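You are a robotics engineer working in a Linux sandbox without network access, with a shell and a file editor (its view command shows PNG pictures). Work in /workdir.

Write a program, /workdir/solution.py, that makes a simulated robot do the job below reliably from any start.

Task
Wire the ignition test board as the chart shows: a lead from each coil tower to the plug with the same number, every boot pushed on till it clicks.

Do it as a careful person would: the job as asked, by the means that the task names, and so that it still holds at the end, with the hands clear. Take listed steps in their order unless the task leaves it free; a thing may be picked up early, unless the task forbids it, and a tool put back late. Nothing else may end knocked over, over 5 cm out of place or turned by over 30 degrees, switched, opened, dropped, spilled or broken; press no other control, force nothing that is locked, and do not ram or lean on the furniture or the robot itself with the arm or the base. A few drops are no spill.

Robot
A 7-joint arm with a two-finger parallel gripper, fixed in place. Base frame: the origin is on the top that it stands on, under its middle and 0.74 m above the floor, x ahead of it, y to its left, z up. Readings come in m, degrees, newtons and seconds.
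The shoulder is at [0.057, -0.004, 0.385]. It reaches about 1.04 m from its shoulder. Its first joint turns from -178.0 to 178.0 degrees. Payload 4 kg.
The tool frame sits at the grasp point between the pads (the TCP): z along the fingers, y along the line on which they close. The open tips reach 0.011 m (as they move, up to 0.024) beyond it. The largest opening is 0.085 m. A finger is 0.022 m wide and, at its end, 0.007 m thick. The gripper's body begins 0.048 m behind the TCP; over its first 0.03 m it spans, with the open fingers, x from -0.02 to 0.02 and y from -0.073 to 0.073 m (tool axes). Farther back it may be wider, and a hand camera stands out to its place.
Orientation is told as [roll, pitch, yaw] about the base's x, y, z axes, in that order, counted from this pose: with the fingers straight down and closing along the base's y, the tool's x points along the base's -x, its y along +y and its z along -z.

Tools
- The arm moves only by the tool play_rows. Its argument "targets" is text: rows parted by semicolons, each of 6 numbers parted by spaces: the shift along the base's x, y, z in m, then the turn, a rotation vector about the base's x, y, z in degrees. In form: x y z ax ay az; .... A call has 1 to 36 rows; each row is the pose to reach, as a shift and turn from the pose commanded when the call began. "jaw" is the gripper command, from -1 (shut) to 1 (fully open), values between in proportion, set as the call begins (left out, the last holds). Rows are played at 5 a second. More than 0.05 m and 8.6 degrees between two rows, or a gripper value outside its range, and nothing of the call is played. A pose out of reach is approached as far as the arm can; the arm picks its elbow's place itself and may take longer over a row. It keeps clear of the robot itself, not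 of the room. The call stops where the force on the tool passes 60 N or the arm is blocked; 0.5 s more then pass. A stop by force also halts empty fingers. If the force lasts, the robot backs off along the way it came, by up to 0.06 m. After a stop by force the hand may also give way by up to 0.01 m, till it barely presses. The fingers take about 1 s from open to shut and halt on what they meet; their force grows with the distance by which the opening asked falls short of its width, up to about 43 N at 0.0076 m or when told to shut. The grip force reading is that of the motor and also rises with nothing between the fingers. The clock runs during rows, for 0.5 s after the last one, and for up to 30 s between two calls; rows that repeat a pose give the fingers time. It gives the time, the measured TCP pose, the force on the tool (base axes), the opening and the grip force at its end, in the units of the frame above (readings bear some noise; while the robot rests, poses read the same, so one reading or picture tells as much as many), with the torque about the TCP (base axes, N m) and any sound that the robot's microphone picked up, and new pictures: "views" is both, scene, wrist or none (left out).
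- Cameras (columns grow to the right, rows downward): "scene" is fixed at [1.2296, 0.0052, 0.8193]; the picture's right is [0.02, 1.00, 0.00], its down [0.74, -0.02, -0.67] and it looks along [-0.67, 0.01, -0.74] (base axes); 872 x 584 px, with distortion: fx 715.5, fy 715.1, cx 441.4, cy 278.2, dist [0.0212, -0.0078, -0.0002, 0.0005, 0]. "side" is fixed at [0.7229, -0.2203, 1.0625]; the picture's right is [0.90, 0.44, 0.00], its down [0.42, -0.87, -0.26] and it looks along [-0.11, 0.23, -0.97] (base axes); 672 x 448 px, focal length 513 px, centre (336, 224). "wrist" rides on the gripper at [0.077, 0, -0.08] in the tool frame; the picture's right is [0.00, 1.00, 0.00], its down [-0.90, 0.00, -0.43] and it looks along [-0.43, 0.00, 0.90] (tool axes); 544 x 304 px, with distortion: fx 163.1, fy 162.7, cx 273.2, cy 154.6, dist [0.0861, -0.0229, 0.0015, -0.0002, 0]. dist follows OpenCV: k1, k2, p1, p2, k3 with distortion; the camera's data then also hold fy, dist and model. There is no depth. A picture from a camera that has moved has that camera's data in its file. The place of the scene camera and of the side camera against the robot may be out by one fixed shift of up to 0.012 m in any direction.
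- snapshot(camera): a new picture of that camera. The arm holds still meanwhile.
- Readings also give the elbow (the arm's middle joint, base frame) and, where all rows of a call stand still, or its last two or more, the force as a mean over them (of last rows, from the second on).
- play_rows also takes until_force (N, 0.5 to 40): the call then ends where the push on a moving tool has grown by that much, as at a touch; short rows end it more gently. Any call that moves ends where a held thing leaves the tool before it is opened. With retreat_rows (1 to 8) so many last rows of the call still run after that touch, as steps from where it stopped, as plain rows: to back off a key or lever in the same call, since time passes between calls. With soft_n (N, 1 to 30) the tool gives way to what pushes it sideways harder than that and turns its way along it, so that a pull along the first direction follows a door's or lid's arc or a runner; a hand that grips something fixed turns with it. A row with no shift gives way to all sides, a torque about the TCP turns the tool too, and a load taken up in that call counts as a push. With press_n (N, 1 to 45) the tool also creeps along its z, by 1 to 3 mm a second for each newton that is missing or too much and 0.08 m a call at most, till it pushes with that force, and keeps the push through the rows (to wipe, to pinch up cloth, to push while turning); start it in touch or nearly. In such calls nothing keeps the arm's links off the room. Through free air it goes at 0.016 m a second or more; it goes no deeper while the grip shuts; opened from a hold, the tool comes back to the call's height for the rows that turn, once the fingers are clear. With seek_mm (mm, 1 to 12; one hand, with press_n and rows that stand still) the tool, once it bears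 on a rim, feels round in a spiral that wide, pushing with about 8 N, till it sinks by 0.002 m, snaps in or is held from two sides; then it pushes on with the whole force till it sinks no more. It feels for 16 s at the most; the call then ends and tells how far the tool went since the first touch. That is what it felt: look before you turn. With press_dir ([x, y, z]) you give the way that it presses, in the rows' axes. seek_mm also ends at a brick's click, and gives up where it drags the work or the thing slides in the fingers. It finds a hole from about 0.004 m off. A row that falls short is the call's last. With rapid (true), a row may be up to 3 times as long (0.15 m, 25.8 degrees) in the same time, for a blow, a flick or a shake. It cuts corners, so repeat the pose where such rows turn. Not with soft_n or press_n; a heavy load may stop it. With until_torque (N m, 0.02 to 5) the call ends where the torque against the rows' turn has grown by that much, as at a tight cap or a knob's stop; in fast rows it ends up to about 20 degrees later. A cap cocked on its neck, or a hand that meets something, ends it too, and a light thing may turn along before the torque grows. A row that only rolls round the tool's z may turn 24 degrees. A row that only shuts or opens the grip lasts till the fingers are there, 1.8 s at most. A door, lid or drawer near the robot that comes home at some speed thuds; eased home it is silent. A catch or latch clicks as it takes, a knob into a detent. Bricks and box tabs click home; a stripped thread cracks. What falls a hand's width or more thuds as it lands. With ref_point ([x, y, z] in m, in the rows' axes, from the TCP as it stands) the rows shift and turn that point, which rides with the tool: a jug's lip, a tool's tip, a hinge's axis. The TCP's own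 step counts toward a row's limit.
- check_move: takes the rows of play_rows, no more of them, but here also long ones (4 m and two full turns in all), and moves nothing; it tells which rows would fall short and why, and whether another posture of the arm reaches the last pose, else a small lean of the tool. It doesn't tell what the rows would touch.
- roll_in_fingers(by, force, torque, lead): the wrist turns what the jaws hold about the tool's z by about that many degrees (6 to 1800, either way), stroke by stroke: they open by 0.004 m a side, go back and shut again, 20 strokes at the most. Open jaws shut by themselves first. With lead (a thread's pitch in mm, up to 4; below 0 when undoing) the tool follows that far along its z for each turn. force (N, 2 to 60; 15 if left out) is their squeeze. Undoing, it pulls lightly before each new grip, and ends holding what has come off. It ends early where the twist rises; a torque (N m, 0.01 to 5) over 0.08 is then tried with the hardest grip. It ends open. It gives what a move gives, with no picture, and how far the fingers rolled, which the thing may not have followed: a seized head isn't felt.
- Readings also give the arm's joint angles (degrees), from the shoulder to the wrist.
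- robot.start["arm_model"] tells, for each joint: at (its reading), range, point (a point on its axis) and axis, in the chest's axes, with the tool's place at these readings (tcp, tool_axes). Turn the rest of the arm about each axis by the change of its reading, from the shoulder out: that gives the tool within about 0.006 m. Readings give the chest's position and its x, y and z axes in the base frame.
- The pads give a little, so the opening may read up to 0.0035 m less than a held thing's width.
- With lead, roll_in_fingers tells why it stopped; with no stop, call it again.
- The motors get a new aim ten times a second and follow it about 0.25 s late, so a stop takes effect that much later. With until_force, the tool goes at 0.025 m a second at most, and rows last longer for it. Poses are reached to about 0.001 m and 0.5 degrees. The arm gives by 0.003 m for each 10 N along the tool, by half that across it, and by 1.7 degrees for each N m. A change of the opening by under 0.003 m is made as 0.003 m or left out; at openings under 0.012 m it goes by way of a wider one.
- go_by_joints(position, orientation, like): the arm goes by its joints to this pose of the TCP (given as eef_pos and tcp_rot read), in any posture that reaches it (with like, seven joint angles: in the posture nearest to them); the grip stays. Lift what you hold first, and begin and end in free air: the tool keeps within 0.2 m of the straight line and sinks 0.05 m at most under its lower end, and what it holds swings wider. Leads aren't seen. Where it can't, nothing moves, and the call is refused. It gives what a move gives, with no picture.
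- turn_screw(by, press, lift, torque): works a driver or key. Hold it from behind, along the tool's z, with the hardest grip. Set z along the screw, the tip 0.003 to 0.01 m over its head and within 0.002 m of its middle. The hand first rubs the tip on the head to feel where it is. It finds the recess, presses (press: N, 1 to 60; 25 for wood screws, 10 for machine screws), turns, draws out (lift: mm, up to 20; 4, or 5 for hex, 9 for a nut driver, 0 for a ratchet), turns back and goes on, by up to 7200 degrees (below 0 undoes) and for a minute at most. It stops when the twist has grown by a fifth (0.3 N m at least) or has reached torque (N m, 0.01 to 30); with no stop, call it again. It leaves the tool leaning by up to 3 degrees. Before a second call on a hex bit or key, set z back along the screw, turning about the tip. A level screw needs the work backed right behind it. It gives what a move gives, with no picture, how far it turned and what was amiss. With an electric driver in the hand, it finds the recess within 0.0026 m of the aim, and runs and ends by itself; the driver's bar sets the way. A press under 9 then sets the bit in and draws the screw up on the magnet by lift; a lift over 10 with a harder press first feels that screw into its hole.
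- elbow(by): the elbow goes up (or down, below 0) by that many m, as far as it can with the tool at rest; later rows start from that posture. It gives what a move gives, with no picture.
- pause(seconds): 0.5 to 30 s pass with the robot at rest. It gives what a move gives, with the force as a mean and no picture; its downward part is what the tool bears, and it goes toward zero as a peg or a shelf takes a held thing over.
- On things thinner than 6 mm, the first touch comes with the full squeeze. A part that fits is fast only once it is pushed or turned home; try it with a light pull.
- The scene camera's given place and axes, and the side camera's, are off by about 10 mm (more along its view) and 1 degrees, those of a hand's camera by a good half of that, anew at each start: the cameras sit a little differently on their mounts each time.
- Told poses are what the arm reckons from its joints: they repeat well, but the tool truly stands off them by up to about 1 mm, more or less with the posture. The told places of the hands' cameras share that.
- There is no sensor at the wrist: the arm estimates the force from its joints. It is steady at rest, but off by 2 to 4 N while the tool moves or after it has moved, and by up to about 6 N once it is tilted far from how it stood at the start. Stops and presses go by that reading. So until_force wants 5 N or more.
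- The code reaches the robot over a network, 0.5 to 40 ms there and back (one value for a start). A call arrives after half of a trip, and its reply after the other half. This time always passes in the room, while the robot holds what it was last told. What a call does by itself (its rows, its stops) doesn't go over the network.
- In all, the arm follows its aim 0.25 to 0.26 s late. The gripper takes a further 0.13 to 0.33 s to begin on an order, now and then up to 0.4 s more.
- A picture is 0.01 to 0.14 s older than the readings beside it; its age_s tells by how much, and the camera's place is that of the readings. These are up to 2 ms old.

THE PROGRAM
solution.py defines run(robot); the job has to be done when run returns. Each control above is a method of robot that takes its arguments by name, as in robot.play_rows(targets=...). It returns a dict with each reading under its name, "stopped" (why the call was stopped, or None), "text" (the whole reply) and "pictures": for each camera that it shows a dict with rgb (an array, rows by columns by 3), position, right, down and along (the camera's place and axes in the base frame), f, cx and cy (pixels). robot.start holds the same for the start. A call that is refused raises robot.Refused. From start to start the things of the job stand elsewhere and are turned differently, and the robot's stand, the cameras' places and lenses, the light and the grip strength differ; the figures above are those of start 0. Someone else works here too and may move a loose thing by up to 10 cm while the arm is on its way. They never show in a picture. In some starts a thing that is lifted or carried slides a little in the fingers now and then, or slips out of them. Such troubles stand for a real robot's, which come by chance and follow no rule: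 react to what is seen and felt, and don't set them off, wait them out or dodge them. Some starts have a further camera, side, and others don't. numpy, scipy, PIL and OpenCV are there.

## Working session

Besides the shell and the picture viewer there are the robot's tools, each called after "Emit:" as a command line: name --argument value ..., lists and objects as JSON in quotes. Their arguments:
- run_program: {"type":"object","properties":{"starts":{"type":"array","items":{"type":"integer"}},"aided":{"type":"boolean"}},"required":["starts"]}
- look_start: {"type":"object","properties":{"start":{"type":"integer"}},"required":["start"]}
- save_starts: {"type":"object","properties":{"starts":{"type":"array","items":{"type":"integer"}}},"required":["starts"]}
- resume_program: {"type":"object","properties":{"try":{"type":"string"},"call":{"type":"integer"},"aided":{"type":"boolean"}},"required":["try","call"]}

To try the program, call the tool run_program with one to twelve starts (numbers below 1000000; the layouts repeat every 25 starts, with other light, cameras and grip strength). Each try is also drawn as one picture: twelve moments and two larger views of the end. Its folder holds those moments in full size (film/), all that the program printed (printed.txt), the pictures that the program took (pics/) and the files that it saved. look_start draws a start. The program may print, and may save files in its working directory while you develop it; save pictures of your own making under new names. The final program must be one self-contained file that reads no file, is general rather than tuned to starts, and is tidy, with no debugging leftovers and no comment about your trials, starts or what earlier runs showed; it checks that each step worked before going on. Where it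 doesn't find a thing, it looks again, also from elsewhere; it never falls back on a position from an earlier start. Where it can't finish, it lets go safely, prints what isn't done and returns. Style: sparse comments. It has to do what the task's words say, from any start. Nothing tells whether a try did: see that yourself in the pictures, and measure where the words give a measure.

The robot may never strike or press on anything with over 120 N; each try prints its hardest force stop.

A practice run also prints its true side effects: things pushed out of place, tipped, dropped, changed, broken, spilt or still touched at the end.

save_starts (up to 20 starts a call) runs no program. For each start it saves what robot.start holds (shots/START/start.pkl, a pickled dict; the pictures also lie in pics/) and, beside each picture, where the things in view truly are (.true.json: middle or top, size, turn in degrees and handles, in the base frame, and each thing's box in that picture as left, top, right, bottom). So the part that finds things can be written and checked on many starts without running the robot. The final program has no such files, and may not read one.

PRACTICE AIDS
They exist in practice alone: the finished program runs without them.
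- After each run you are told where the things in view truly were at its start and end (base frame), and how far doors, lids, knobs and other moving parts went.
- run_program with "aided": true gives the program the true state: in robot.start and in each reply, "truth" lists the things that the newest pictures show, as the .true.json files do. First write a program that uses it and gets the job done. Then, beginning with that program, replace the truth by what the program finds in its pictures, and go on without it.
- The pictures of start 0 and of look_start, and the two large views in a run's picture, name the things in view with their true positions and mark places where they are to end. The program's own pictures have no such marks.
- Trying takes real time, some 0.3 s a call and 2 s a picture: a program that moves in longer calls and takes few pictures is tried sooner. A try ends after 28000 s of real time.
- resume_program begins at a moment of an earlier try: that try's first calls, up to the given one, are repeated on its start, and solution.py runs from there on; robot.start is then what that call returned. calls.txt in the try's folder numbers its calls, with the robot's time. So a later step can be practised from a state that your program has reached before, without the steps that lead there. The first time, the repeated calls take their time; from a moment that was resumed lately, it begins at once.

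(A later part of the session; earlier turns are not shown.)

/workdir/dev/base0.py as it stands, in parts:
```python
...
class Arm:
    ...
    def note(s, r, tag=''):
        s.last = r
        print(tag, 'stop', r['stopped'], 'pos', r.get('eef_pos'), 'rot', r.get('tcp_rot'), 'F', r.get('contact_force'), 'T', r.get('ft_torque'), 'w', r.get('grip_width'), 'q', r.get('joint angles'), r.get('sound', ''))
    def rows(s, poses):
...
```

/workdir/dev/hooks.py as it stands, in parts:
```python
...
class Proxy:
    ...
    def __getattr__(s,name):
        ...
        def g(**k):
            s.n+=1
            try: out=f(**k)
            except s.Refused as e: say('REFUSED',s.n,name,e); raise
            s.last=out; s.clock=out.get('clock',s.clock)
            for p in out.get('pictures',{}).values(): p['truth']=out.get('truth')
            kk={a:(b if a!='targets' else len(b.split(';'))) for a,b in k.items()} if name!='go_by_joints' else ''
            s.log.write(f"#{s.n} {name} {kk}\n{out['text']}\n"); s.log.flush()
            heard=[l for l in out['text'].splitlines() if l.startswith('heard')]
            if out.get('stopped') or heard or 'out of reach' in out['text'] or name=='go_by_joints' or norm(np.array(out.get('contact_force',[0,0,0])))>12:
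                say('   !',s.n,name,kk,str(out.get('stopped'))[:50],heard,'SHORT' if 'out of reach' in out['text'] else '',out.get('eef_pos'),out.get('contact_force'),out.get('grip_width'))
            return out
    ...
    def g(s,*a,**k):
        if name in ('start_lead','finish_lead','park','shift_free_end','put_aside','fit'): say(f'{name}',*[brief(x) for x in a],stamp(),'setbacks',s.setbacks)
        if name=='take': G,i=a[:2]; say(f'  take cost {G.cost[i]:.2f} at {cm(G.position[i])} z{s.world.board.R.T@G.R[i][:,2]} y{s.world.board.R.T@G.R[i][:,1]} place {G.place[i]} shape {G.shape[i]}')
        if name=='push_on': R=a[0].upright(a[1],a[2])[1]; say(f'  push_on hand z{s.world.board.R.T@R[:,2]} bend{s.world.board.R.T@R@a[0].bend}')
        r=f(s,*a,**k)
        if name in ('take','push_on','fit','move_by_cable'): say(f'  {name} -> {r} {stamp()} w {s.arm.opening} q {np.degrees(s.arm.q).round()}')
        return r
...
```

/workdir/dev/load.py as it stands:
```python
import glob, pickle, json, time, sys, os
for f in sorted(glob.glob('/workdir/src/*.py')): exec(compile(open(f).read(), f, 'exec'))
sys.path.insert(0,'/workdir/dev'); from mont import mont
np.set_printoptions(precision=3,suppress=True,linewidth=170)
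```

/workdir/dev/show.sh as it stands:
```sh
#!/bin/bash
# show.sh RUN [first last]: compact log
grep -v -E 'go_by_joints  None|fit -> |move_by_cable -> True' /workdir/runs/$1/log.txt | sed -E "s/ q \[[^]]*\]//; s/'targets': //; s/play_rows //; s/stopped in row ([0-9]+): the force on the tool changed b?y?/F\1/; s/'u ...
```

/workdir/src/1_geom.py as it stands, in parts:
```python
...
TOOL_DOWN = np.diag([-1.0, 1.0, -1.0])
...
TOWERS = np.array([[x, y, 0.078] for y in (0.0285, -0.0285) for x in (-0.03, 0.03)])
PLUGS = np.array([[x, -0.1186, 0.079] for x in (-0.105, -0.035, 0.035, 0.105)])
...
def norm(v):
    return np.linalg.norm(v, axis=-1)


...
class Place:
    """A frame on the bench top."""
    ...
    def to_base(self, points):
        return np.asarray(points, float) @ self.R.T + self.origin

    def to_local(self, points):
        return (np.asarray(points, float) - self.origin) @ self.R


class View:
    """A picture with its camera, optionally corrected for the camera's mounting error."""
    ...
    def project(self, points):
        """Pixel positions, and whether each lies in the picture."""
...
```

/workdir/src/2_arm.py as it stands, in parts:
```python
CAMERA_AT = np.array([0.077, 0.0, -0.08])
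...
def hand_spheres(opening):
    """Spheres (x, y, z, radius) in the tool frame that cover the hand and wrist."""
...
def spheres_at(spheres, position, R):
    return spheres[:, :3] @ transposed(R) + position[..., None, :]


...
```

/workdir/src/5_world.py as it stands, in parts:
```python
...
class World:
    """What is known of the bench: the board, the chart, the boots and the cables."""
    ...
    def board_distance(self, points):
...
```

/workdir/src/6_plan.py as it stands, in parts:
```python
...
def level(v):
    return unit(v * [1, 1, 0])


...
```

Emit:
run_program --starts '[12,7,0,1,2,3,5,6]' --aided true

```text
start 12: the program ran to its end; ended at 800 s after 429 calls; force stops 0; side effects: ht lead is still touched; picture: runs/010_start12/film.png
truly, at the start (base frame, m): ignition lead middle [0.779, -0.401, 0.01]; long plug boot middle [0.78, -0.538, 0.013], turned 13.0 degrees; short coil boot middle [0.752, -0.534, 0.011], turned -19.0 degrees; ignition lead middle [0.749, -0.375, 0.009]; long plug boot middle [0.616, -0.443, 0.01], turned 105.0 degrees; short coil boot middle [0.611, -0.385, 0.012], turned 107.0 degrees; ignition lead middle [0.392, 0.047, 0.005]; long plug boot middle [0.339, -0.095, 0.009], turned 148.0 degrees; short coil boot middle [0.295, -0.052, 0.011], turned 148.0 degrees; ignition lead middle [0.297, 0.189, 0.005]; long plug boot middle [0.239, 0.05, 0.009], turned 146.0 degrees; short coil boot middle [0.197, 0.095, 0.011], turned 146.0 degrees
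truly, at the end (base frame, m): ignition lead middle [0.166, -0.108, 0.105]; long plug boot middle [0.268, -0.158, 0.03], turned 112.0 degrees; short coil boot middle [0.279, -0.13, 0.02], turned 107.0 degrees; ignition lead middle [0.426, 0.252, 0.0]; long plug boot middle [0.282, 0.208, 0.016], turned -67.0 degrees; short coil boot middle [0.311, 0.195, 0.011], turned -76.0 degrees; ignition lead middle [0.388, 0.048, 0.005]; long plug boot middle [0.332, -0.093, 0.009], turned 147.0 degrees; short coil boot middle [0.275, -0.038, 0.011], turned 139.0 degrees; ignition lead middle [0.299, 0.185, 0.005]; long plug boot middle [0.21, 0.067, 0.009], turned 132.0 degrees; short coil boot middle [0.198, 0.097, 0.011], turned 142.0 degrees
Not done: time cap.

start 7: the program ran to its end; ended at 759 s after 433 calls; force stops 0; side effects: none; picture: runs/010_start7/film.png
truly, at the start (base frame, m): ignition lead middle [0.742, -0.45, 0.005]; long plug boot middle [0.679, -0.588, 0.009], turned 144.0 degrees; short coil boot middle [0.639, -0.541, 0.011], turned 144.0 degrees; ignition lead middle [0.7, -0.319, 0.005]; long plug boot middle [0.612, -0.442, 0.009], turned 133.0 degrees; short coil boot middle [0.581, -0.388, 0.011], turned 133.0 degrees; ignition lead middle [0.393, 0.03, 0.005]; long plug boot middle [0.323, -0.107, 0.009], turned 142.0 degrees; short coil boot middle [0.288, -0.055, 0.011], turned 142.0 degrees; ignition lead middle [0.39, 0.174, 0.005]; long plug boot middle [0.275, 0.081, 0.009], turned 116.0 degrees; short coil boot middle [0.262, 0.124, 0.011], turned 123.0 degrees; wiring chart middle [0.258, -0.342, 0.133], turned 128.0 degrees
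truly, at the end (base frame, m): ignition lead middle [0.433, -0.277, 0.016]; long plug boot middle [0.371, -0.147, 0.017], turned 20.0 degrees; short coil boot middle [0.328, -0.192, 0.013], turned 53.0 degrees; ignition lead middle [0.492, -0.097, 0.132]; long plug boot middle [0.559, -0.193, 0.03], turned 14.0 degrees; short coil boot middle [0.49, -0.175, 0.085], turned -21.0 degrees; ignition lead middle [0.389, 0.036, 0.005]; long plug boot middle [0.294, -0.074, 0.009], turned 131.0 degrees; short coil boot middle [0.285, -0.051, 0.011], turned 138.0 degrees; ignition lead middle [0.432, -0.361, 0.021]; long plug boot middle [0.345, -0.24, 0.01], turned -132.0 degrees; short coil boot middle [0.359, -0.276, 0.013], turned -110.0 degrees
Not done: time cap.

start 0: the program ran to its end; ended at 738 s after 398 calls; force stops 0; side effects: none; picture: runs/010_start0/film.png
truly, at the start (base frame, m): ignition lead middle [0.303, -0.158, 0.005]; long plug boot middle [0.155, -0.14, 0.009], turned 74.0 degrees; short coil boot middle [0.185, -0.086, 0.011], turned 74.0 degrees; ignition lead middle [0.5, -0.133, 0.005]; long plug boot middle [0.352, -0.119, 0.009], turned 77.0 degrees; short coil boot middle [0.379, -0.063, 0.011], turned 77.0 degrees; ignition lead middle [0.738, 0.195, 0.005]; long plug boot middle [0.612, 0.28, 0.009], turned 41.0 degrees; short coil boot middle [0.666, 0.31, 0.011], turned 42.0 degrees; ignition lead middle [0.869, 0.303, 0.005]; long plug boot middle [0.73, 0.363, 0.009], turned 55.0 degrees; short coil boot middle [0.776, 0.405, 0.011], turned 55.0 degrees
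truly, at the end (base frame, m): ignition lead middle [0.536, 0.135, 0.205]; long plug boot middle [0.598, 0.088, 0.084], turned 19.0 degrees; short coil boot middle [0.449, 0.145, 0.084], turned -13.0 degrees; ignition lead middle [0.494, 0.057, 0.214]; long plug boot middle [0.549, 0.038, 0.084], turned -6.0 degrees; short coil boot middle [0.489, 0.105, 0.084], turned 19.0 degrees; ignition lead middle [0.591, 0.154, 0.217]; long plug boot middle [0.648, 0.137, 0.084], turned 102.0 degrees; short coil boot middle [0.532, 0.147, 0.084], turned 39.0 degrees; ignition lead middle [0.381, 0.15, 0.017]; long plug boot middle [0.352, 0.001, 0.012], turned 164.0 degrees; short coil boot middle [0.335, 0.029, 0.012], turned 171.0 degrees; wiring chart middle [0.401, 0.355, 0.133], turned 33.0 degrees
Not done: time cap.

start 1: the program ran to its end; ended at 740 s after 410 calls; force stops 0; side effects: none; picture: runs/010_start1/film.png
truly, at the start (base frame, m): ignition lead middle [0.808, -0.329, 0.005]; long plug boot middle [0.742, -0.464, 0.009], turned 143.0 degrees; short coil boot middle [0.707, -0.421, 0.011], turned 144.0 degrees; ignition lead middle [0.781, -0.294, 0.01]; long plug boot middle [0.635, -0.341, 0.01], turned 99.0 degrees; short coil boot middle [0.644, -0.265, 0.011], turned 89.0 degrees; ignition lead middle [0.336, 0.088, 0.007]; long plug boot middle [0.235, -0.027, 0.009], turned 129.0 degrees; short coil boot middle [0.22, 0.024, 0.012], turned 133.0 degrees; ignition lead middle [0.284, 0.143, 0.007]; long plug boot middle [0.156, 0.06, 0.009], turned 112.0 degrees; short coil boot middle [0.15, 0.121, 0.011], turned 112.0 degrees; wiring chart middle [0.268, -0.316, 0.133], turned 137.0 degrees
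truly, at the end (base frame, m): ignition lead middle [0.25, 0.305, 0.013]; long plug boot middle [0.417, 0.203, 0.009], turned 70.0 degrees; short coil boot middle [0.313, 0.462, -0.03], turned 139.0 degrees; ignition lead middle [0.202, 0.255, 0.009]; long plug boot middle [0.212, 0.112, 0.024], turned 11.0 degrees; short coil boot middle [0.183, 0.128, 0.025], turned -19.0 degrees; ignition lead middle [0.486, -0.096, 0.22]; long plug boot middle [0.528, -0.088, 0.084], turned 149.0 degrees; short coil boot middle [0.461, -0.147, 0.084], turned 175.0 degrees; ignition lead middle [0.283, 0.096, 0.005]; long plug boot middle [0.138, 0.051, 0.009], turned 93.0 degrees; short coil boot middle [0.145, 0.136, 0.011], turned 86.0 degrees
Not done: time cap.

start 2: the program ran to its end; ended at 717 s after 385 calls; force stops 0; side effects: none; picture: runs/010_start2/film.png
truly, at the start (base frame, m): ignition lead middle [0.884, -0.269, 0.005]; long plug boot middle [0.795, -0.39, 0.009], turned 132.0 degrees; short coil boot middle [0.765, -0.337, 0.011], turned 132.0 degrees; ignition lead middle [0.746, -0.153, 0.005]; long plug boot middle [0.707, -0.296, 0.009], turned 157.0 degrees; short coil boot middle [0.657, -0.26, 0.011], turned 157.0 degrees; ignition lead middle [0.421, 0.092, 0.005]; long plug boot middle [0.327, -0.026, 0.009], turned 130.0 degrees; short coil boot middle [0.299, 0.028, 0.011], turned 130.0 degrees; ignition lead middle [0.23, 0.069, 0.005]; long plug boot middle [0.21, -0.08, 0.009], turned 161.0 degrees; short coil boot middle [0.158, -0.048, 0.011], turned 161.0 degrees
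truly, at the end (base frame, m): ignition lead middle [0.215, 0.04, 0.014]; long plug boot middle [0.267, -0.099, 0.011], turned -160.0 degrees; short coil boot middle [0.351, 0.054, 0.015], turned -81.0 degrees; ignition lead middle [0.118, -0.243, 0.005]; long plug boot middle [0.229, -0.148, 0.009], turned -57.0 degrees; short coil boot middle [0.235, -0.176, 0.011], turned -40.0 degrees; ignition lead middle [0.418, 0.098, 0.005]; long plug boot middle [0.304, 0.012, 0.009], turned 116.0 degrees; short coil boot middle [0.295, 0.034, 0.011], turned 127.0 degrees; ignition lead middle [0.23, 0.069, 0.005]; long plug boot middle [0.21, -0.08, 0.009], turned 161.0 degrees; short coil boot middle [0.158, -0.048, 0.011], turned 161.0 degrees; wiring chart middle [0.379, -0.448, 0.133], turned 141.0 degrees
Not done: time cap.

start 3: the program ran to its end; ended at 823 s after 427 calls; force stops 0; side effects: ht plug on the floor; ht coil on the floor; picture: runs/010_start3/film.png
truly, at the start (base frame, m): ignition lead middle [0.29, -0.216, 0.007]; long plug boot middle [0.155, -0.152, 0.009], turned 54.0 degrees; short coil boot middle [0.191, -0.122, 0.011], turned 58.0 degrees; ignition lead middle [0.371, -0.181, 0.007]; long plug boot middle [0.265, -0.075, 0.009], turned 35.0 degrees; short coil boot middle [0.321, -0.052, 0.011], turned 33.0 degrees; ignition lead middle [0.723, 0.142, 0.005]; long plug boot middle [0.597, 0.224, 0.009], turned 45.0 degrees; short coil boot middle [0.648, 0.257, 0.011], turned 45.0 degrees; ignition lead middle [0.776, 0.351, 0.005]; long plug boot middle [0.671, 0.46, 0.009], turned 33.0 degrees; short coil boot middle [0.729, 0.481, 0.011], turned 33.0 degrees; wiring chart middle [0.269, 0.283, 0.133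], turned 48.0 degrees
truly, at the end (base frame, m): ignition lead middle [0.454, 0.077, 0.22]; long plug boot middle [0.479, 0.038, 0.084], turned 20.0 degrees; short coil boot middle [0.419, 0.105, 0.084], turned 34.0 degrees; ignition lead middle [0.531, 0.148, 0.216]; long plug boot middle [0.577, 0.137, 0.084], turned 138.0 degrees; short coil boot middle [0.461, 0.147, 0.084], turned 6.0 degrees; ignition lead middle [0.287, 0.173, 0.145]; long plug boot middle [0.274, 0.051, 0.026], turned -73.0 degrees; short coil boot middle [0.379, 0.145, 0.084], turned -31.0 degrees; ignition lead middle [0.603, -0.391, -0.734]; long plug boot middle [0.501, -0.284, -0.73], turned -124.0 degrees; short coil boot middle [0.461, -0.356, -0.728], turned -115.0 degrees
solution.py:1686: RuntimeWarning: invalid value encountered in arccos
  line+=f" along {d@a:.0f} side {d@y:.0f} out {d@n:.0f} tilt {t['tilt']}/{np.degrees(np.arccos(abs(a[2]))):.0f} yaw {t['yaw']}"
Not done: time cap.

start 5: the program ran to its end; ended at 726 s after 391 calls; force stops 0; side effects: none; picture: runs/010_start5/film.png
truly, at the start (base frame, m): ignition lead middle [0.37, -0.11, 0.005]; long plug boot middle [0.225, -0.067, 0.009], turned 62.0 degrees; short coil boot middle [0.265, -0.021, 0.011], turned 62.0 degrees; ignition lead middle [0.357, 0.082, 0.005]; long plug boot middle [0.208, 0.058, 0.009], turned 88.0 degrees; short coil boot middle [0.224, 0.117, 0.011], turned 88.0 degrees; ignition lead middle [0.478, 0.573, 0.005]; long plug boot middle [0.327, 0.581, 0.009], turned 75.0 degrees; short coil boot middle [0.355, 0.636, 0.011], turned 75.0 degrees; ignition lead middle [0.361, 0.61, 0.009]; long plug boot middle [0.216, 0.575, 0.009], turned 91.0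 degrees; short coil boot middle [0.228, 0.635, 0.011], turned 91.0 degrees
truly, at the end (base frame, m): ignition lead middle [0.195, 0.255, 0.108]; long plug boot middle [0.307, 0.166, 0.015], turned 26.0 degrees; short coil boot middle [0.272, 0.319, 0.084], turned 42.0 degrees; ignition lead middle [0.36, 0.081, 0.005]; long plug boot middle [0.212, 0.047, 0.009], turned 88.0 degrees; short coil boot middle [0.226, 0.115, 0.011], turned 92.0 degrees; ignition lead middle [0.331, 0.415, 0.21]; long plug boot middle [0.362, 0.455, 0.084], turned -28.0 degrees; short coil boot middle [0.272, 0.381, 0.085], turned 19.0 degrees; ignition lead middle [0.16, 0.276, 0.041]; long plug boot middle [0.263, 0.181, 0.018], turned -133.0 degrees; short coil boot middle [0.24, 0.172, 0.017], turned -118.0 degrees
Not done: time cap.

start 6: the program ran to its end; ended at 734 s after 409 calls; force stops 0; side effects: ht lead is still touched; picture: runs/010_start6/film.png
truly, at the start (base frame, m): ignition lead middle [0.699, -0.418, 0.005]; long plug boot middle [0.614, -0.543, 0.009], turned 134.0 degrees; short coil boot middle [0.582, -0.491, 0.011], turned 134.0 degrees; ignition lead middle [0.8, -0.265, 0.005]; long plug boot middle [0.707, -0.384, 0.01], turned 130.0 degrees; short coil boot middle [0.679, -0.33, 0.011], turned 131.0 degrees; ignition lead middle [0.466, 0.092, 0.005]; long plug boot middle [0.391, -0.039, 0.009], turned 139.0 degrees; short coil boot middle [0.355, 0.01, 0.011], turned 139.0 degrees; ignition lead middle [0.282, 0.118, 0.005]; long plug boot middle [0.195, -0.005, 0.009], turned 133.0 degrees; short coil boot middle [0.164, 0.047, 0.011], turned 133.0 degrees
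truly, at the end (base frame, m): ignition lead middle [0.4, 0.097, 0.014]; long plug boot middle [0.291, 0.026, 0.014], turned 108.0 degrees; short coil boot middle [0.258, 0.057, 0.011], turned 115.0 degrees; ignition lead middle [0.48, -0.136, 0.188]; long plug boot middle [0.451, -0.025, 0.035], turned -42.0 degrees; short coil boot middle [0.532, -0.218, 0.084], turned -50.0 degrees; ignition lead middle [0.453, 0.097, 0.005]; long plug boot middle [0.392, -0.041, 0.009], turned 142.0 degrees; short coil boot middle [0.351, 0.006, 0.011], turned 148.0 degrees; ignition lead middle [0.17, -0.033, 0.104]; long plug boot middle [0.281, -0.043, 0.02], turned -109.0 degrees; short coil boot middle [0.272, -0.071, 0.023], turned -88.0 degrees; wiring chart middle [0.329, -0.314, 0.133], turned 132.0 degrees
Not done: time cap.
```

```bash
cd /workdir; cat > dev/grips.py <<'E'
import re,sys,glob
for run in sorted(glob.glob(f'/workdir/runs/{sys.argv[1]}_*')):
    row=None
    for l in open(run+'/log.txt'):
        if l.startswith('fit '): head=l.split('#')[0][4:].split('(')[0]+l.split('(')[1][:7]
        m=re.search(r'take cost (\S+) .* z\[(.*?)\] y\[(.*?)\] place (\d+) shape (\d+)',l)
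        if m: info=f"c{m[1]} p{m[4]} s{m[5]} roll{float(m[3].split()[2]):.1f}"; row=[]
        m=re.search(r'spy (\w+) #(\d+) w(\S+) along (\S+) side (\S+) out (\S+) tilt (\S+)/(\S+) ',l)
        if m and row is not None:
            if m[1] in('open','shut','lifted','hover','pushed'): row.append(f"{m[1][0]}({m[4]},{m[5]},{m[6]},t{m[7]}/{m[8]})".replace('-0,','0,'))
            if m[1]=='hover': row[-1]+=f"#{m[2]}w{float(m[3])*1e3:.0f}"
        if 'F' in l and 'until_force' in l and '20}' in l and row: row.append('.')
        if '  push_on -> ' in l: row.append(l.split()[2][0])
        if '  fit -> ' in l and row: print(run[-2:],head,info,*row); row=None
E
python3 dev/grips.py 010
```

```text
t0 g[-25  1  2] grey 4) c1.11 p1 s3 roll-0.7 o(0,1,1,t81/80) s(1,1,1,t81/80) l(1,-1,1,t81/80) h(1,0,1,t2/0)#152w15 T p(1,0,1,t2/1)
t0 b[-13 -8  4] black 4 c0.03 p0 s3 roll0.2 o(4,-1,5,t37/36) s(4,0,5,t35/36) l(5,0,6,t35/36) h(4,0,6,t0/0)#194w16 T p(3,0,6,t0/1)
t0 g[-23 -7  1] grey 2) c4.06 p0 s4 roll0.2 o(0,0,0,t90/89) s(1,0,0,t90/89) l(1,0,1,t90/89) h(2,0,0,t1/0)#241w14 T p(1,0,0,t1/0)
t0 b[-22  2  4] black 2 c0.00 p2 s4 roll0.5 o(0,-1,-1,t28/28) s(1,0,1,t28/28) l(1,0,-1,t28/28) h(0,1,1,t1/0)#285w16 T p(0,0,0,t0/0)
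t0 g[-38  5  1] grey 3) c0.03 p1 s3 roll-0.0 o(0,1,0,t90/89) s(1,0,0,t90/89) l(1,0,0,t90/89) h(1,0,1,t4/0)#331w15 T p(2,0,1,t3/1)
t0 b[-15 13  4] black 3 c0.39 p2 s4 roll0.4 o(-1,0,1,t29/28) s(0,0,1,t28/28) l(1,0,1,t28/28) h(0,0,1,t6/1)#374w16 T p(-1,0,2,t2/0)
t1 g[26 2 1] grey 2) c1.91 p0 s2 roll0.2 o(1,0,0,t87/85) s(1,0,1,t88/85) l(2,0,1,t88/85) h(1,0,1,t3/0)#162w15 T p(1,0,1,t2/1)
t1 b[ 1 -16  3] black 2 c0.00 p2 s7 roll0.3 o(1,0,-1,t51/49) s(1,0,0,t50/49) l(2,1,0,t50/49) h(1,0,0,t1/1)#203w17 T p(1,1,1,t1/0)
t1 g[37 -3 3] grey 4) c3.20 p0 s3 roll-0.6 o(1,2,5,t99/80) s(1,-1,4,t99/80) l(1,-1,3,t99/80)
t1 g[36 -3 3] grey 4) c3.00 p0 s3 roll-0.6 o(3,2,5,t99/80) s(3,0,2,t99/80) l(3,-1,2,t99/80)
12 g[36 -4 1] grey 2) c0.11 p0 s3 roll-0.0 o(3,-1,0,t90/89) s(2,-1,1,t90/89) l(2,0,1,t90/88) h(1,-1,1,t2/0)#160w15 F p(4,0,10,t68/0)
12 g[23 -7 2] grey 2) c0.76 p1 s3 roll-0.0 o(0,0,2,t100/81) s(1,0,2,t100/82) l(0,0,2,t100/81) h(0,0,3,t2/0)#278w14 F p(0,0,2,t3/0)
12 g[37 -17  2] grey 2) c6.36 p1 s4 roll0.6 o(1,0,0,t88/88) s(2,1,0,t89/89) l(2,0,0,t89/89) h(1,0,0,t1/0)#360w15 F p(0,0,5,t32/0)
t2 g[-20 -9  1] grey 2) c0.85 p0 s2 roll-0.0 o(0,1,1,t90/87) s(1,0,1,t90/87) l(1,0,1,t90/87) h(1,0,2,t3/0)#125w15 F p(1,0,4,t20/0)
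t2 g[10 -3 5] grey 2) c0.77 p1 s2 roll0.4 o(2,-2,0,t83/78) s(2,0,2,t83/78) l(3,-1,2,t83/78) h(3,0,2,t5/0)#212w14 F p(3,0,3,t6/1)
t3 g[-21 -7  1] grey 4) c1.47 p0 s4 roll-0.0 o(1,-2,1,t90/88) s(1,0,1,t90/88) l(1,0,1,t90/89) h(1,-1,2,t2/nan)#150w15 T p(1,0,1,t2/1)
t3 b[-16 -11  3] black 4 c0.01 p2 s7 roll-0.6 o(0,1,-1,t60/58) s(0,-1,0,t59/58) l(0,1,0,t59/58) h(2,0,0,t4/0)#191w18 T p(0,0,0,t3/0)
t3 g[-32  3  1] grey 2) c0.30 p1 s4 roll-0.0 o(2,0,2,t90/89) s(3,0,2,t90/89) l(3,0,3,t90/89) h(3,0,2,t1/0)#242w15 T p(3,0,2,t1/1)
t3 b[-19 -1  4] black 2 c0.01 p1 s3 roll0.4 o(0,0,-1,t25/24) s(0,0,0,t24/24) l(1,0,0,t24/24) h(0,0,0,t0/0)#282w16 T p(0,-1,0,t1/1)
t3 g[-6 -8 3] grey 3) c1.62 p0 s3 roll0.6 o(2,-2,1,t80/82) s(2,0,1,t82/82) l(3,0,1,t83/82) h(3,0,1,t2/0)#329w15 T p(3,-1,0,t2/1)
t3 b[-13  6  3] black 3 c0.55 p0 s2 roll0.2 o(1,1,-1,t60/60) s(1,0,-1,t60/60) l(1,0,0,t62/60) h(2,0,1,t7/0)#371w16 F p(2,0,0,t6/1)
t5 g[28 -11  1] grey 4) c0.83 p1 s2 roll0.2 o(2,0,1,t90/87) s(2,0,1,t89/87) l(2,1,0,t89/87) h(1,-1,1,t3/0)#108w15 T p(1,-1,1,t1/0)
t5 b[-16 -2  3] black 4 c0.00 p1 s2 roll0.6 o(0,0,1,t56/55) s(1,1,1,t55/55) l(1,0,2,t54/55) h(0,0,1,t1/0)#151w17 T p(0,0,2,t1/1)
t5 g[-44 -10  1] grey 2) c5.33 p1 s4 roll0.2 o(6,3,4,t89/89) s(9,0,2,t91/89) l(9,0,2,t91/89) h(9,-1,3,t5/0)#198w15 F p(5,-1,-1,t33/0)
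t5 g[-37 -4  1] grey 2) c2.09 p1 s4 roll0.2 o(1,1,-1,t91/90) s(2,1,-1,t90/90) l(2,0,0,t90/89)
t5 g[-25 -2  3] grey 2) c1.57 p1 s4 roll-0.2 o(3,-1,3,t96/84) s(3,0,3,t98/84) l(2,0,3,t99/84) h(2,0,4,t3/0)#362w15 T p(1,0,3,t1/0)
t6 g[33 6 3] grey 2) c0.45 p1 s2 roll-0.0 o(2,0,1,t97/83) s(2,0,1,t96/83) l(2,0,2,t96/83) h(1,0,2,t1/0)#196w14 F p(1,0,3,t1/0)
t6 g[42 4 1] grey 2) c1.15 p1 s3 roll-0.0 o(0,1,-2,t90/90) s(1,0,-1,t90/90) l(1,0,-1,t90/90) h(1,-1,1,t0/0)#307w15 F p(-1,0,0,t1/0)
t6 g[24 -8 3] grey 2) c9.37 p1 s3 roll0.7 o(2,1,3,t93/88) s(2,1,3,t93/88) l(2,1,4,t93/88) h(2,1,3,t1/0)#390w15 T p(2,1,4,t1/0)
t7 g[40 -8 1] grey 2) c0.73 p1 s2 roll-0.0 o(2,-1,1,t90/89) s(2,0,1,t90/89) l(2,-1,2,t90/89) h(2,0,1,t1/0)#168w15 T p(3,0,1,t1/0)
t7 b[16 6 4] black 2 c0.31 p0 s3 roll0.1 o(0,-1,0,t45/44) s(0,0,0,t44/44) l(0,0,0,t44/44) h(0,0,-1,t0/0)#249w16 T p(-1,1,0,t1/1)
t7 g[12 3 5] grey 4) c2.23 p1 s4 roll0.4 o(0,-1,0,t79/78) s(-1,0,1,t78/78) l(0,0,2,t79/78) h(0,0,1,t1/0)#309w14 T p(0,0,2,t1/0)
```

```bash
cd /workdir; W=150 dev/show.sh 010_start6 190 215 | cut -c1-150; W=150 dev/show.sh 010_start6 300 325; W=150 dev/show.sh 010_start12 355 378; python3 - <<'E'
exec(open('/workdir/dev/data6.py').read())
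ims=[]
for run,n in (('010_start6',196),('010_start6',307),('010_start12',360),('010_start2',125)):
    r=pickle.load(open(f'runs/{run}/spy{n:04d}.pkl','rb'))
    v=View(r['pics']['scene']); u=v.project(r['p'])[0].astype(int)
    s=v.rgb[max(u[1]-110,0):u[1]+110,max(u[0]-140,0):u[0]+140]
    ims+=[cv2.resize(r['pics']['wrist']['rgb'],(680,380)),cv2.resize(s,(484,380))]
H=np.vstack([np.hstack(ims[i:i+2]) for i in range(0,8,2)])
cv2.imwrite('view/a.png',H[...,::-1])
E
```

```text
 way carry -> True [33 6 11] [33 5 26] [31 3 30] [27 2 30] [22 0 30] [16 -3 36] [16 -4 38] w 0.0149 #192 t361
 spy carried #193 w0.0149 along 2 side -0 out 2 tilt 1/0 yaw -23.0 others [24 2 14]t9
 spy hover #196 w0.0143 along 1 side -0 out 2 tilt 1/0 yaw -23.0 others [21 2 3]t42
 push_on hand z[-.12 .80 -.57] bend[.98 .15 -0. ]
 ! 198 {14, uf20} F9 [] [0.5419, -0.2064, 0.1073] [-3.7, 3.3, 5.4] 0.0216
 ! 201 {14, uf20} F8 [] [0.5389, -0.2117, 0.1094] [-3.4, 1.8, 7.4] 0.0216
 ! 204 {14, uf20} F8 [] [0.5431, -0.2041, 0.1071] [-3.4, 2.1, 7.2] 0.0216
 ! 207 {14, uf20} F8 [] [0.5355, -0.2154, 0.1098] [-4.6, 2.0, 6.5] 0.0216
 ! 210 {14, uf20} F8 [] [0.5474, -0.1989, 0.1093] [-2.7, 0.2, 5.7] 0.0216
 push_on -> False #211 t388 w 0.0216
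 spy pushed #212 w0.0216 along 1 side -0 out 3 tilt 1/0 yaw -21.0 others [20 3 3]t47
put_aside [-3 -3 6] None #212 t388 sb2
 plan_laying -> (<49> 11)
 way carry -> True [-3 -5 12] [2 -7 13] [6 -9 14] [11 -11 15] [15 -13 16] [20 -15 17] [24 -17 19] w 0.0216 #213 t392
 take -> True #300 t556 w 0.0149
 spy lifted #301 w0.0149 along 1 side -0 out -1 tilt 90/90 yaw 134.0 others 
 plan_first_carry -> (<49> [17 -2 26] 5.45 [25 5 0])
 ! 303 {18} None [thud'] [0.3852, -0.0887, 0.3876] [-2.1, 1.2, 3.1] 0.0149
 way carry -> True [42 3 10] [38 2 26] [33 2 30] [29 1 30] [25 0 30] [21 -1 34] [17 -2 39] w 0.0149 #303 t565
 spy carried #304 w0.0149 along 0 side 0 out 0 tilt 0/0 yaw -49.0 others [32 -3 1]t85 [26 -2 2]t82 [25 1 13]t10
 spy hover #307 w0.0149 along 1 side -1 out 1 tilt 0/0 yaw -49.0 others [32 -3 1]t85 [26 -2 2]t82 [23 2 3]t39
 push_on hand z[.03 .70 -.70] bend[.99 -0.05 0. ]
 ! 309 {14, uf20} F10 [] [0.545, -0.2071, 0.1109] [-3.0, 1.2, 4.5] 0.0224
 ! 312 {14, uf20} F9 [] [0.5427, -0.21, 0.1153] [-2.3, 0.8, 6.6] 0.0224
 ! 315 {14, uf20} F8 [] [0.5495, -0.2034, .11] [-1.7, 0.8, 6.9] 0.0224
 ! 318 {15, uf20} F9 [] [0.5378, -0.2139, 0.1151] [-4.5, 1.0, 5.1] 0.0224
 ! 321 {14, uf20} F9 [] [0.5542, -0.2006, .11] [-0.7, 2.9, 5.9] 0.0224
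 push_on -> False #322 t594 w 0.0224
 spy pushed #323 w0.0224 along -1 side 0 out 0 tilt 1/0 yaw -49.0 others [32 -3 1]t85 [26 -2 2]t80 [22 2 3]t49
put_aside [-3 -3 6] None #323 t594 sb3
 plan_laying -> (<49> 9)
 way carry -> True [-3 -6 12] [1 -4 14] [5 -3 15] [9 -1 16] [14 0 17] [18 2 18] [22 3 19] w 0.0224 #324 t597
 way carry -> True [34 -17 10] [40 -15 26] [40 -13 30] [37 -12 30] [34 -10 30] [28 -9 35] [16 -7 39] w 0.0148 #356 t666
 spy carried #357 w0.0148 along 1 side 0 out -1 tilt 2/0 yaw -87.0 others [20 12 3]t48 [24 -10 14]t10
 spy hover #360 w0.0148 along 1 side 0 out 0 tilt 1/0 yaw -87.0 others [20 12 3]t48 [21 -11 3]t49
 push_on hand z[.03 .61 -.78] bend[.77 -.63 0. ]
 ! 362 {15, uf20} F10 [] [0.5473, -0.2065, .12] [0.9, 2.4, 0.4] 0.0224
 ! 365 {14, uf20} F8 [] [0.5438, -0.2097, 0.1243] [-2.7, 1.1, 1.1] 0.0224
 ! 368 {14, uf20} F11 [] [0.552, -0.2022, 0.1147] [0.3, 0.8, 0.5] 0.0224
 ! 369 {10, uf30} F8 [] [0.553, -0.2015, 0.1133] [-1.1, 0.7, 1.2] 0.0224
 ! 372 {14, uf20} F8 [] [0.5392, -0.2128, 0.1249] [-0.3, 1.6, 1.3] 0.0224
 ! 375 {14, uf20} F12 [] [0.5579, -0.1977, 0.1133] [-1.6, 1.7, -1.3] 0.0224
 ! 376 {10, uf30} F9 [] [0.5608, -0.1953, 0.1111] [-2.6, 0.7, 1.3] 0.0224
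 push_on -> False #377 t700 w 0.0224
 spy pushed #378 w0.0224 along -0 side -0 out 5 tilt 32/0 yaw -89.0 others [20 12 3]t49 [20 -11 3]t60
put_aside [-3 -3 6] None #378 t701 sb4
 plan_laying -> (<49> 10)
```

View /workdir/view/a.png

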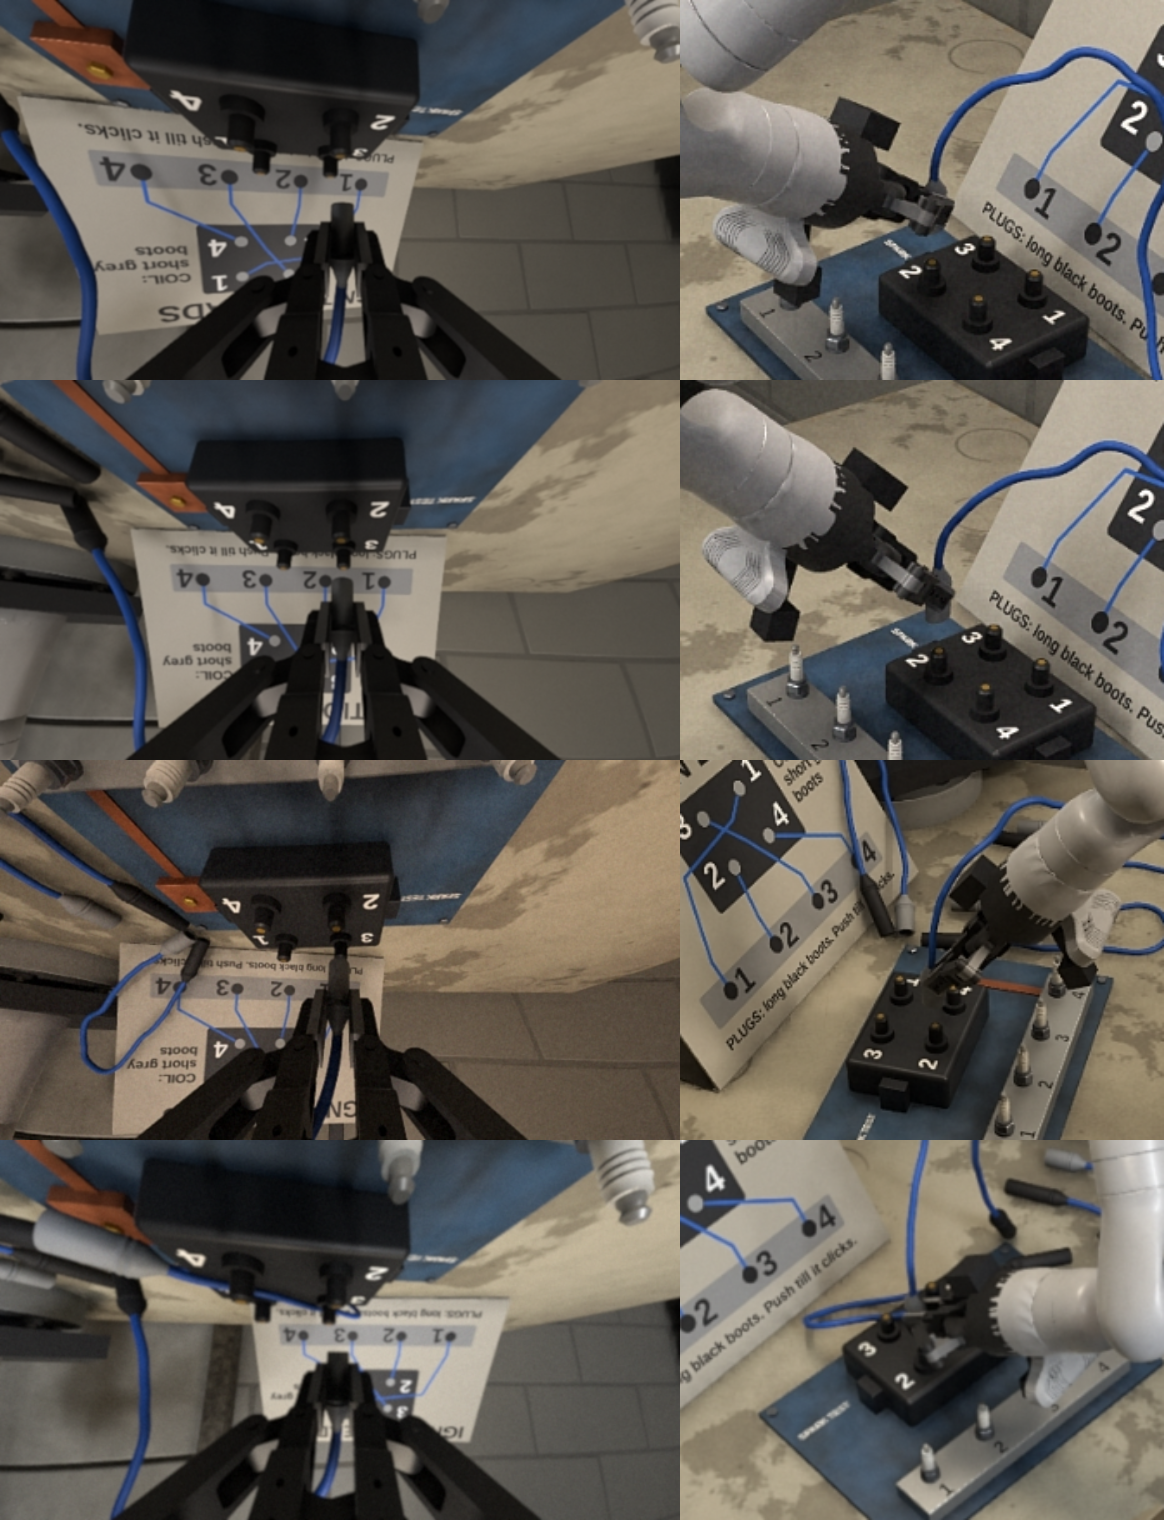

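```bash
cd /workdir; python3 - <<'E'
exec(open('/workdir/dev/data6.py').read())
import re
def replies(run):
    out={}
    for blk in open(f'runs/{run}/replies.txt').read().split('\n#')[1:]:
        n=int(blk.split()[0]); d={}
        for k in ('eef_pos','tcp_rot','contact_force','ft_torque'):
            m=re.search(k+r': (\[.*?\])',blk)
            if m: d[k]=np.array(eval(m[1]))
        out[n]=d
    return out
for run,n,calls in (('010_start6',196,(198,201,204,207,210)),('010_start6',307,(309,312,315,318,321)),('010_start12',360,(362,365,368,372,375)),('010_start12',278,(280,283,286,289,292)),('010_start2',212,(214,217,220,223,226))):
    r=pickle.load(open(f'runs/{run}/spy{n:04d}.pkl','rb')); Rp=replies(run); w=World(Place(*r['board']),np.zeros(3)); print(run,n,'cam err',r['error'][:3]*1e3)
    for c in calls:
        d=Rp[c]; R=Rotation.from_euler('xyz',d['tcp_rot'],degrees=True).as_matrix()@TOOL_DOWN
        S=hand_spheres(.021); g=w.board_distance(spheres_at(S,d['eef_pos'],R))-S[:,3]; i=g.argmin()
        dF=d['contact_force']-Rp[c-1]['contact_force']; dT=d['ft_torque']-Rp[c-1]['ft_torque']
        mouth=w.board.to_local(d['eef_pos']+R@r['grip'][1])-TOWERS[2]
        tips=(w.board.to_base(PLUGS)-d['eef_pos'])@R; k=norm(tips-CAMERA_AT).argmin()
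        print(' ',c,'mouth-tip',np.round(mouth*1e3),'gap %.0f'%(g[i]*1e3),S[i,:3],'dF',np.round(dF,1),'dT tool',np.round(dT@R,2),'plug tip in tool',np.round(tips[k]*1e3))
E
```

```text
010_start6 196 cam err [-1.787 -1.159 -4.749]
  198 mouth-tip [ 1. -1. -1.] gap 8 [0.008 0.014 0.021] dF [-1.7  2.  -1. ] dT tool [-0.14 -0.15  0.14] plug tip in tool [ 66.  19. -44.]
  201 mouth-tip [-1.  5.  1.] gap 10 [ 0.008 -0.014  0.021] dF [-2.   1.3  0.6] dT tool [-0.31 -0.06 -0.  ] plug tip in tool [ 70.  18. -48.]
  204 mouth-tip [ 1. -4. -1.] gap 8 [0.008 0.014 0.021] dF [-1.2  0.5  2.4] dT tool [ 0.15 -0.06  0.15] plug tip in tool [ 64.  20. -43.]
  207 mouth-tip [-1. 10.  2.] gap 12 [0.008 0.014 0.021] dF [-4.  -0.4  1.8] dT tool [-0.43  0.34  0.  ] plug tip in tool [ 74.  19. -52.]
  210 mouth-tip [  2. -10.   1.] gap 12 [0.008 0.014 0.021] dF [0.3 0.2 0.5] dT tool [ 0.09 -0.18 -0.11] plug tip in tool [ 62.  19. -36.]
010_start6 307 cam err [-1.787 -1.159 -4.749]
  309 mouth-tip [ 1.  1. -4.] gap 10 [0.008 0.014 0.021] dF [-0.5  0.7 -1.3] dT tool [ 0.01 -0.24  0.1 ] plug tip in tool [ 75.   1. -31.]
  312 mouth-tip [0. 4. 0.] gap 14 [0.008 0.014 0.021] dF [ 0.8 -1.9  2.6] dT tool [0.28 0.11 0.11] plug tip in tool [ 81.   0. -30.]
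  315 mouth-tip [ 0. -5. -0.] gap 16 [0.008 0.014 0.021] dF [-0.4 -0.9  3.6] dT tool [ 0.4   0.23 -0.11] plug tip in tool [ 74.   0. -24.]
  318 mouth-tip [ 1. 10. -0.] gap 14 [0.008 0.014 0.021] dF [-2.8 -0.9 -0.1] dT tool [-0.08  0.06 -0.06] plug tip in tool [ 85.   1. -34.]
  321 mouth-tip [ -1. -11.  -0.] gap 18 [ 0.008 -0.014  0.021] dF [1.5 2.4 1.3] dT tool [-0.15 -0.3   0.04] plug tip in tool [ 70.  -1. -19.]
010_start12 360 cam err [ 2.774 -4.555 -4.023]
  362 mouth-tip [-1. -1. -2.] gap 20 [ 0.008 -0.014  0.021] dF [2.6 1.1 0. ] dT tool [ 0.18 -0.12  0.08] plug tip in tool [ 82.  -1. -11.]
  365 mouth-tip [-1.  4.  1.] gap 22 [ 0.008 -0.014  0.021] dF [-1.6  0.9  1.1] dT tool [-0.32 -0.05 -0.07] plug tip in tool [ 87.  -1. -11.]
  368 mouth-tip [-1. -7. -8.] gap 18 [ 0.008 -0.014  0.021] dF [1.8 1.3 1.3] dT tool [-0.13  0.07 -0.02] plug tip in tool [ 73.  -1. -11.]
  372 mouth-tip [ 1. 10.  2.] gap 22 [0.008 0.014 0.021] dF [0.7 1.1 2.4] dT tool [-0.02 -0.1  -0.02] plug tip in tool [ 92.  -0. -14.]
  375 mouth-tip [ -2. -14. -10.] gap 21 [ 0.    -0.014  0.021] dF [-0.7 -0.1  0. ] dT tool [-0.13  0.44 -0.03] plug tip in tool [66. -2. -8.]
010_start12 278 cam err [ 2.774 -4.555 -4.023]
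  280 mouth-tip [ 0.  1. -2.] gap 6 [ 0.008 -0.014  0.021] dF [-1.1 -2.4  1. ] dT tool [-0.19 -0.21  0.13] plug tip in tool [-50. -19.  89.]
  283 mouth-tip [ 1. -4.  0.] gap 9 [ 0.008 -0.014  0.021] dF [-0.4  0.2  1.9] dT tool [-0.16  0.12  0.09] plug tip in tool [-45. -19.  88.]
  286 mouth-tip [-1.  5.  1.] gap 9 [0.008 0.014 0.021] dF [ 0.2 -2.6  3. ] dT tool [-0.07 -0.04 -0.2 ] plug tip in tool [-51. -18.  95.]
  289 mouth-tip [ 1. -9.  0.] gap 10 [0.008 0.014 0.021] dF [ 1.1 -0.1  2.8] dT tool [-0.42  0.35 -0.05] plug tip in tool [-42. -18.  84.]
  292 mouth-tip [-2. 10.  1.] gap 11 [0.008 0.014 0.021] dF [-1.9 -2.4  0.4] dT tool [-0.15 -0.39 -0.07] plug tip in tool [-54. -18.  99.]
010_start2 212 cam err [ 4.977 -1.406 -9.228]
  214 mouth-tip [  1.  -1. -10.] gap 2 [0.008 0.014 0.021] dF [0.5 2.7 1.7] dT tool [ 0.03 -0.06 -0.05] plug tip in tool [ 58.  20. -52.]
  217 mouth-tip [-1.  5. 10.] gap 18 [0.008 0.014 0.021] dF [-0.6  1.8 -0.5] dT tool [-0.43 -0.27 -0.1 ] plug tip in tool [ 79.  19. -44.]
  220 mouth-tip [ 1. -5. 10.] gap 17 [0.008 0.014 0.021] dF [-0.3 -0.6  1.7] dT tool [ 0.1   0.23 -0.07] plug tip in tool [ 71.  20. -37.]
  223 mouth-tip [-2. 10. 10.] gap 16 [ 0.08   0.    -0.088] dF [0.5 0.  0.5] dT tool [ 0.13 -0.01 -0.14] plug tip in tool [ 82.  18. -49.]
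  226 mouth-tip [  2. -11.  10.] gap 18 [0.008 0.014 0.021] dF [-0.9 -0.6  2.6] dT tool [-0.01  0.37 -0.03] plug tip in tool [ 69.  20. -32.]
```

```bash
cd /workdir; cat > /tmp/b.py <<'E'
exec(open('/workdir/dev/data6.py').read())
import re
seated={}
for f in glob.glob('runs/0[01][09]_*/look*.pkl')+glob.glob('runs/010_*/spy*.pkl'):
    s=f.split('start')[1].split('/')[0]; L=pickle.load(open(f,'rb'))
    for T in ([p.get('truth') for p in L['pics']] if 'look' in f else []):
        for x in T or []:
            if 'boot' in x['name'] and abs(x['centre'][2]-.084)<.0015 and x['tilt']<3: seated.setdefault(s,set()).add(tuple(x['centre'][:2]))
for f in sorted(glob.glob('runs/010_*/spy*.pkl')):
    r=pickle.load(open(f,'rb')); s=f.split('start')[1].split('/')[0]
    if r['tag']!='hover' or r['grip'][0]!='grey': continue
    S=np.array([p for p in seated.get(s,[]) if norm(p-r['seat'][:2])<.01]).reshape(-1,2)
    t=min([x for x in r['truth'] if 'boot' in x['name']],key=lambda x:norm(x['centre']-r['p']))
    tower=S.mean(0) if len(S) else r['seat'][:2]
    d=np.r_[np.array(t['centre'][:2])-tower,0]*1e3
    blks=open(f.split('spy')[0]+'replies.txt').read().split('\n#'); n=r['call']
    b=[k for k in blks if k.startswith(f'{n+2} ')][0]
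    z=eval(re.search(r'eef_pos: (\[.*?\])',b)[1])[2]
    print(s,n,'known' if len(S) else 'seat ','fwd %.1f side %.1f'%(d@level(r['R'][:,2]),d@r['R'][:,1]),'tilt',t['tilt'],'snap' in b,'true mouth-tip %.0f'%((t['centre'][2]-.024+z-r['p'][2]-.078)*1e3),'w',r['w'],re.search(r'grip_width: (.*)',b)[1],re.search(r'grasp_force: (.*)',b)[1],'slant %.0f'%np.degrees(np.arcsin(-r['R'][2,2])), 'grip %.0f'%(r['grip'][1]@r['grip'][2]*1e3))
E
python3 /tmp/b.py; grep -A22 '^#309 ' runs/010_start6/replies.txt | cut -c1-330
```

```text
0 152 known fwd 2.0 side -1.0 tilt 2 True true mouth-tip -18 w 0.0149 0.0223 43.0 slant 45 grip 39
0 241 known fwd 1.3 side -1.6 tilt 1 True true mouth-tip -19 w 0.0144 0.0211 43.0 slant 52 grip 38
0 331 known fwd 1.5 side 0.3 tilt 4 True true mouth-tip -17 w 0.0149 0.0223 42.6 slant 45 grip 36
1 162 known fwd 0.8 side -1.2 tilt 3 True true mouth-tip -18 w 0.0147 0.0212 29.9 slant 35 grip 29
12 160 known fwd 1.3 side -0.5 tilt 2 False true mouth-tip -1 w 0.0148 0.0224 41.4 slant 45 grip 31
12 278 known fwd 2.0 side -1.0 tilt 2 False true mouth-tip -3 w 0.014 0.0212 41.7 slant 45 grip 31
12 360 known fwd -0.1 side 1.4 tilt 1 False true mouth-tip -3 w 0.0148 0.0224 42.0 slant 52 grip 45
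2 125 seat  fwd 1.5 side 0.2 tilt 3 False true mouth-tip -4 w 0.0148 0.0224 45.4 slant 35 grip 27
2 212 seat  fwd 2.1 side -0.6 tilt 5 False true mouth-tip -12 w 0.0143 0.0213 44.5 slant 35 grip 29
3 150 known fwd 0.0 side 0.0 tilt 2 True true mouth-tip -18 w 0.0152 0.0224 30.7 slant 52 grip 33
3 242 known fwd 1.4 side 0.2 tilt 1 True true mouth-tip -18 w 0.0152 0.0224 30.5 slant 52 grip 36
3 329 known fwd -0.4 side -0.6 tilt 2 True true mouth-tip -18 w 0.0148 0.0212 30.8 slant 45 grip 29
5 108 known fwd 1.6 side -1.2 tilt 3 False true mouth-tip -12 w 0.0149 0.0211 28.9 slant 35 grip 34
5 198 known fwd 2.8 side -0.1 tilt 5 False true mouth-tip -12 w 0.0152 0.0217 29.1 slant 52 grip 39
5 362 known fwd 3.6 side -0.2 tilt 3 False true mouth-tip -3 w 0.0152 0.0223 29.0 slant 52 grip 32
6 196 known fwd 1.6 side 1.2 tilt 1 False true mouth-tip -2 w 0.0143 0.0216 43.7 slant 35 grip 30
6 307 known fwd -0.7 side 0.7 tilt 0 False true mouth-tip -5 w 0.0149 0.0224 43.4 slant 45 grip 37
6 390 known fwd 3.0 side -1.0 tilt 1 True true mouth-tip -18 w 0.0149 0.0216 43.5 slant 45 grip 35
7 168 known fwd 1.2 side -1.6 tilt 1 True true mouth-tip -17 w 0.0153 0.0225 35.4 slant 35 grip 32
7 309 known fwd 1.3 side -0.9 tilt 1 True true mouth-tip -18 w 0.0144 0.0216 36.1 slant 52 grip 39
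#309 play_rows {'targets': 14, 'until_force': 20}
clock: 575.8
eef_pos: [0.545, -0.2071, 0.1109]
tcp_rot: [-0.5, -45.5, -138.1]
contact_force: [-3.0, 1.2, 4.5]
ft_torque: [0.18, -0.62, 0.16]
grip_width: 0.0224
grasp_force: 43.4
joint angles: [-2.8, 72.1, 7.0, 54.2, 25.5, 87.2, 39.5]
elbow: [0.46, -0.025, 0.513]
joints allow a turn about the tool's z of: [250.0, -150.0]
chest position: [-0.0, 0.0001, 0.3846]
chest axes: [[1.0, 0.0, 0.0], [0.0, 1.0, 0.0], [0.0, 0.0, 1.0]]
stopped in row 10: the force on the tool changed by as much as was asked; the commanded pose now lies on the row's line, as far along as the tool got
#310 play_rows {'targets': 3, 'until_force': 25}
clock: 576.9
eef_pos: [0.5461, -0.2073, 0.1259]
tcp_rot: [0.3, -44.7, -137.9]
contact_force: [-0.7, 2.3, 2.5]
ft_torque: [-0.02, -0.24, 0.15]
grip_width: 0.0224
grasp_force: 44.4
joint angles: [-2.7, 69.7, 6.9, 56.4, 25.9, 86.3, 39.8]
```

```bash
cd /workdir; cp solution.py bak/sol_010.py; cat > solution.py <<'E'
import numpy as np
def run(robot):
    z0=robot.start['eef_pos'][2]-0.0325
    def go(dz,n=1,**k):
        r=robot.play_rows(targets=';'.join(f'0 0 {dz*min(i+1,n)/n} 0 0 0' for i in range(n+2)),**k)
        print(round((r['eef_pos'][2]-z0)*1e3,1),np.round((np.array(r['eef_pos'][:2])-robot.start['eef_pos'][:2])*1e3,1),r['contact_force'],r['grip_width'],r['grasp_force'],r['stopped'],'snap' in r['text'])
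        return r
    go(-0.0225,3)
    for i in range(14):
        r=go(-0.003)
        if 'snap' in r['text'] or r['contact_force'][2]>45: break
E
```

```text
(no output)
```

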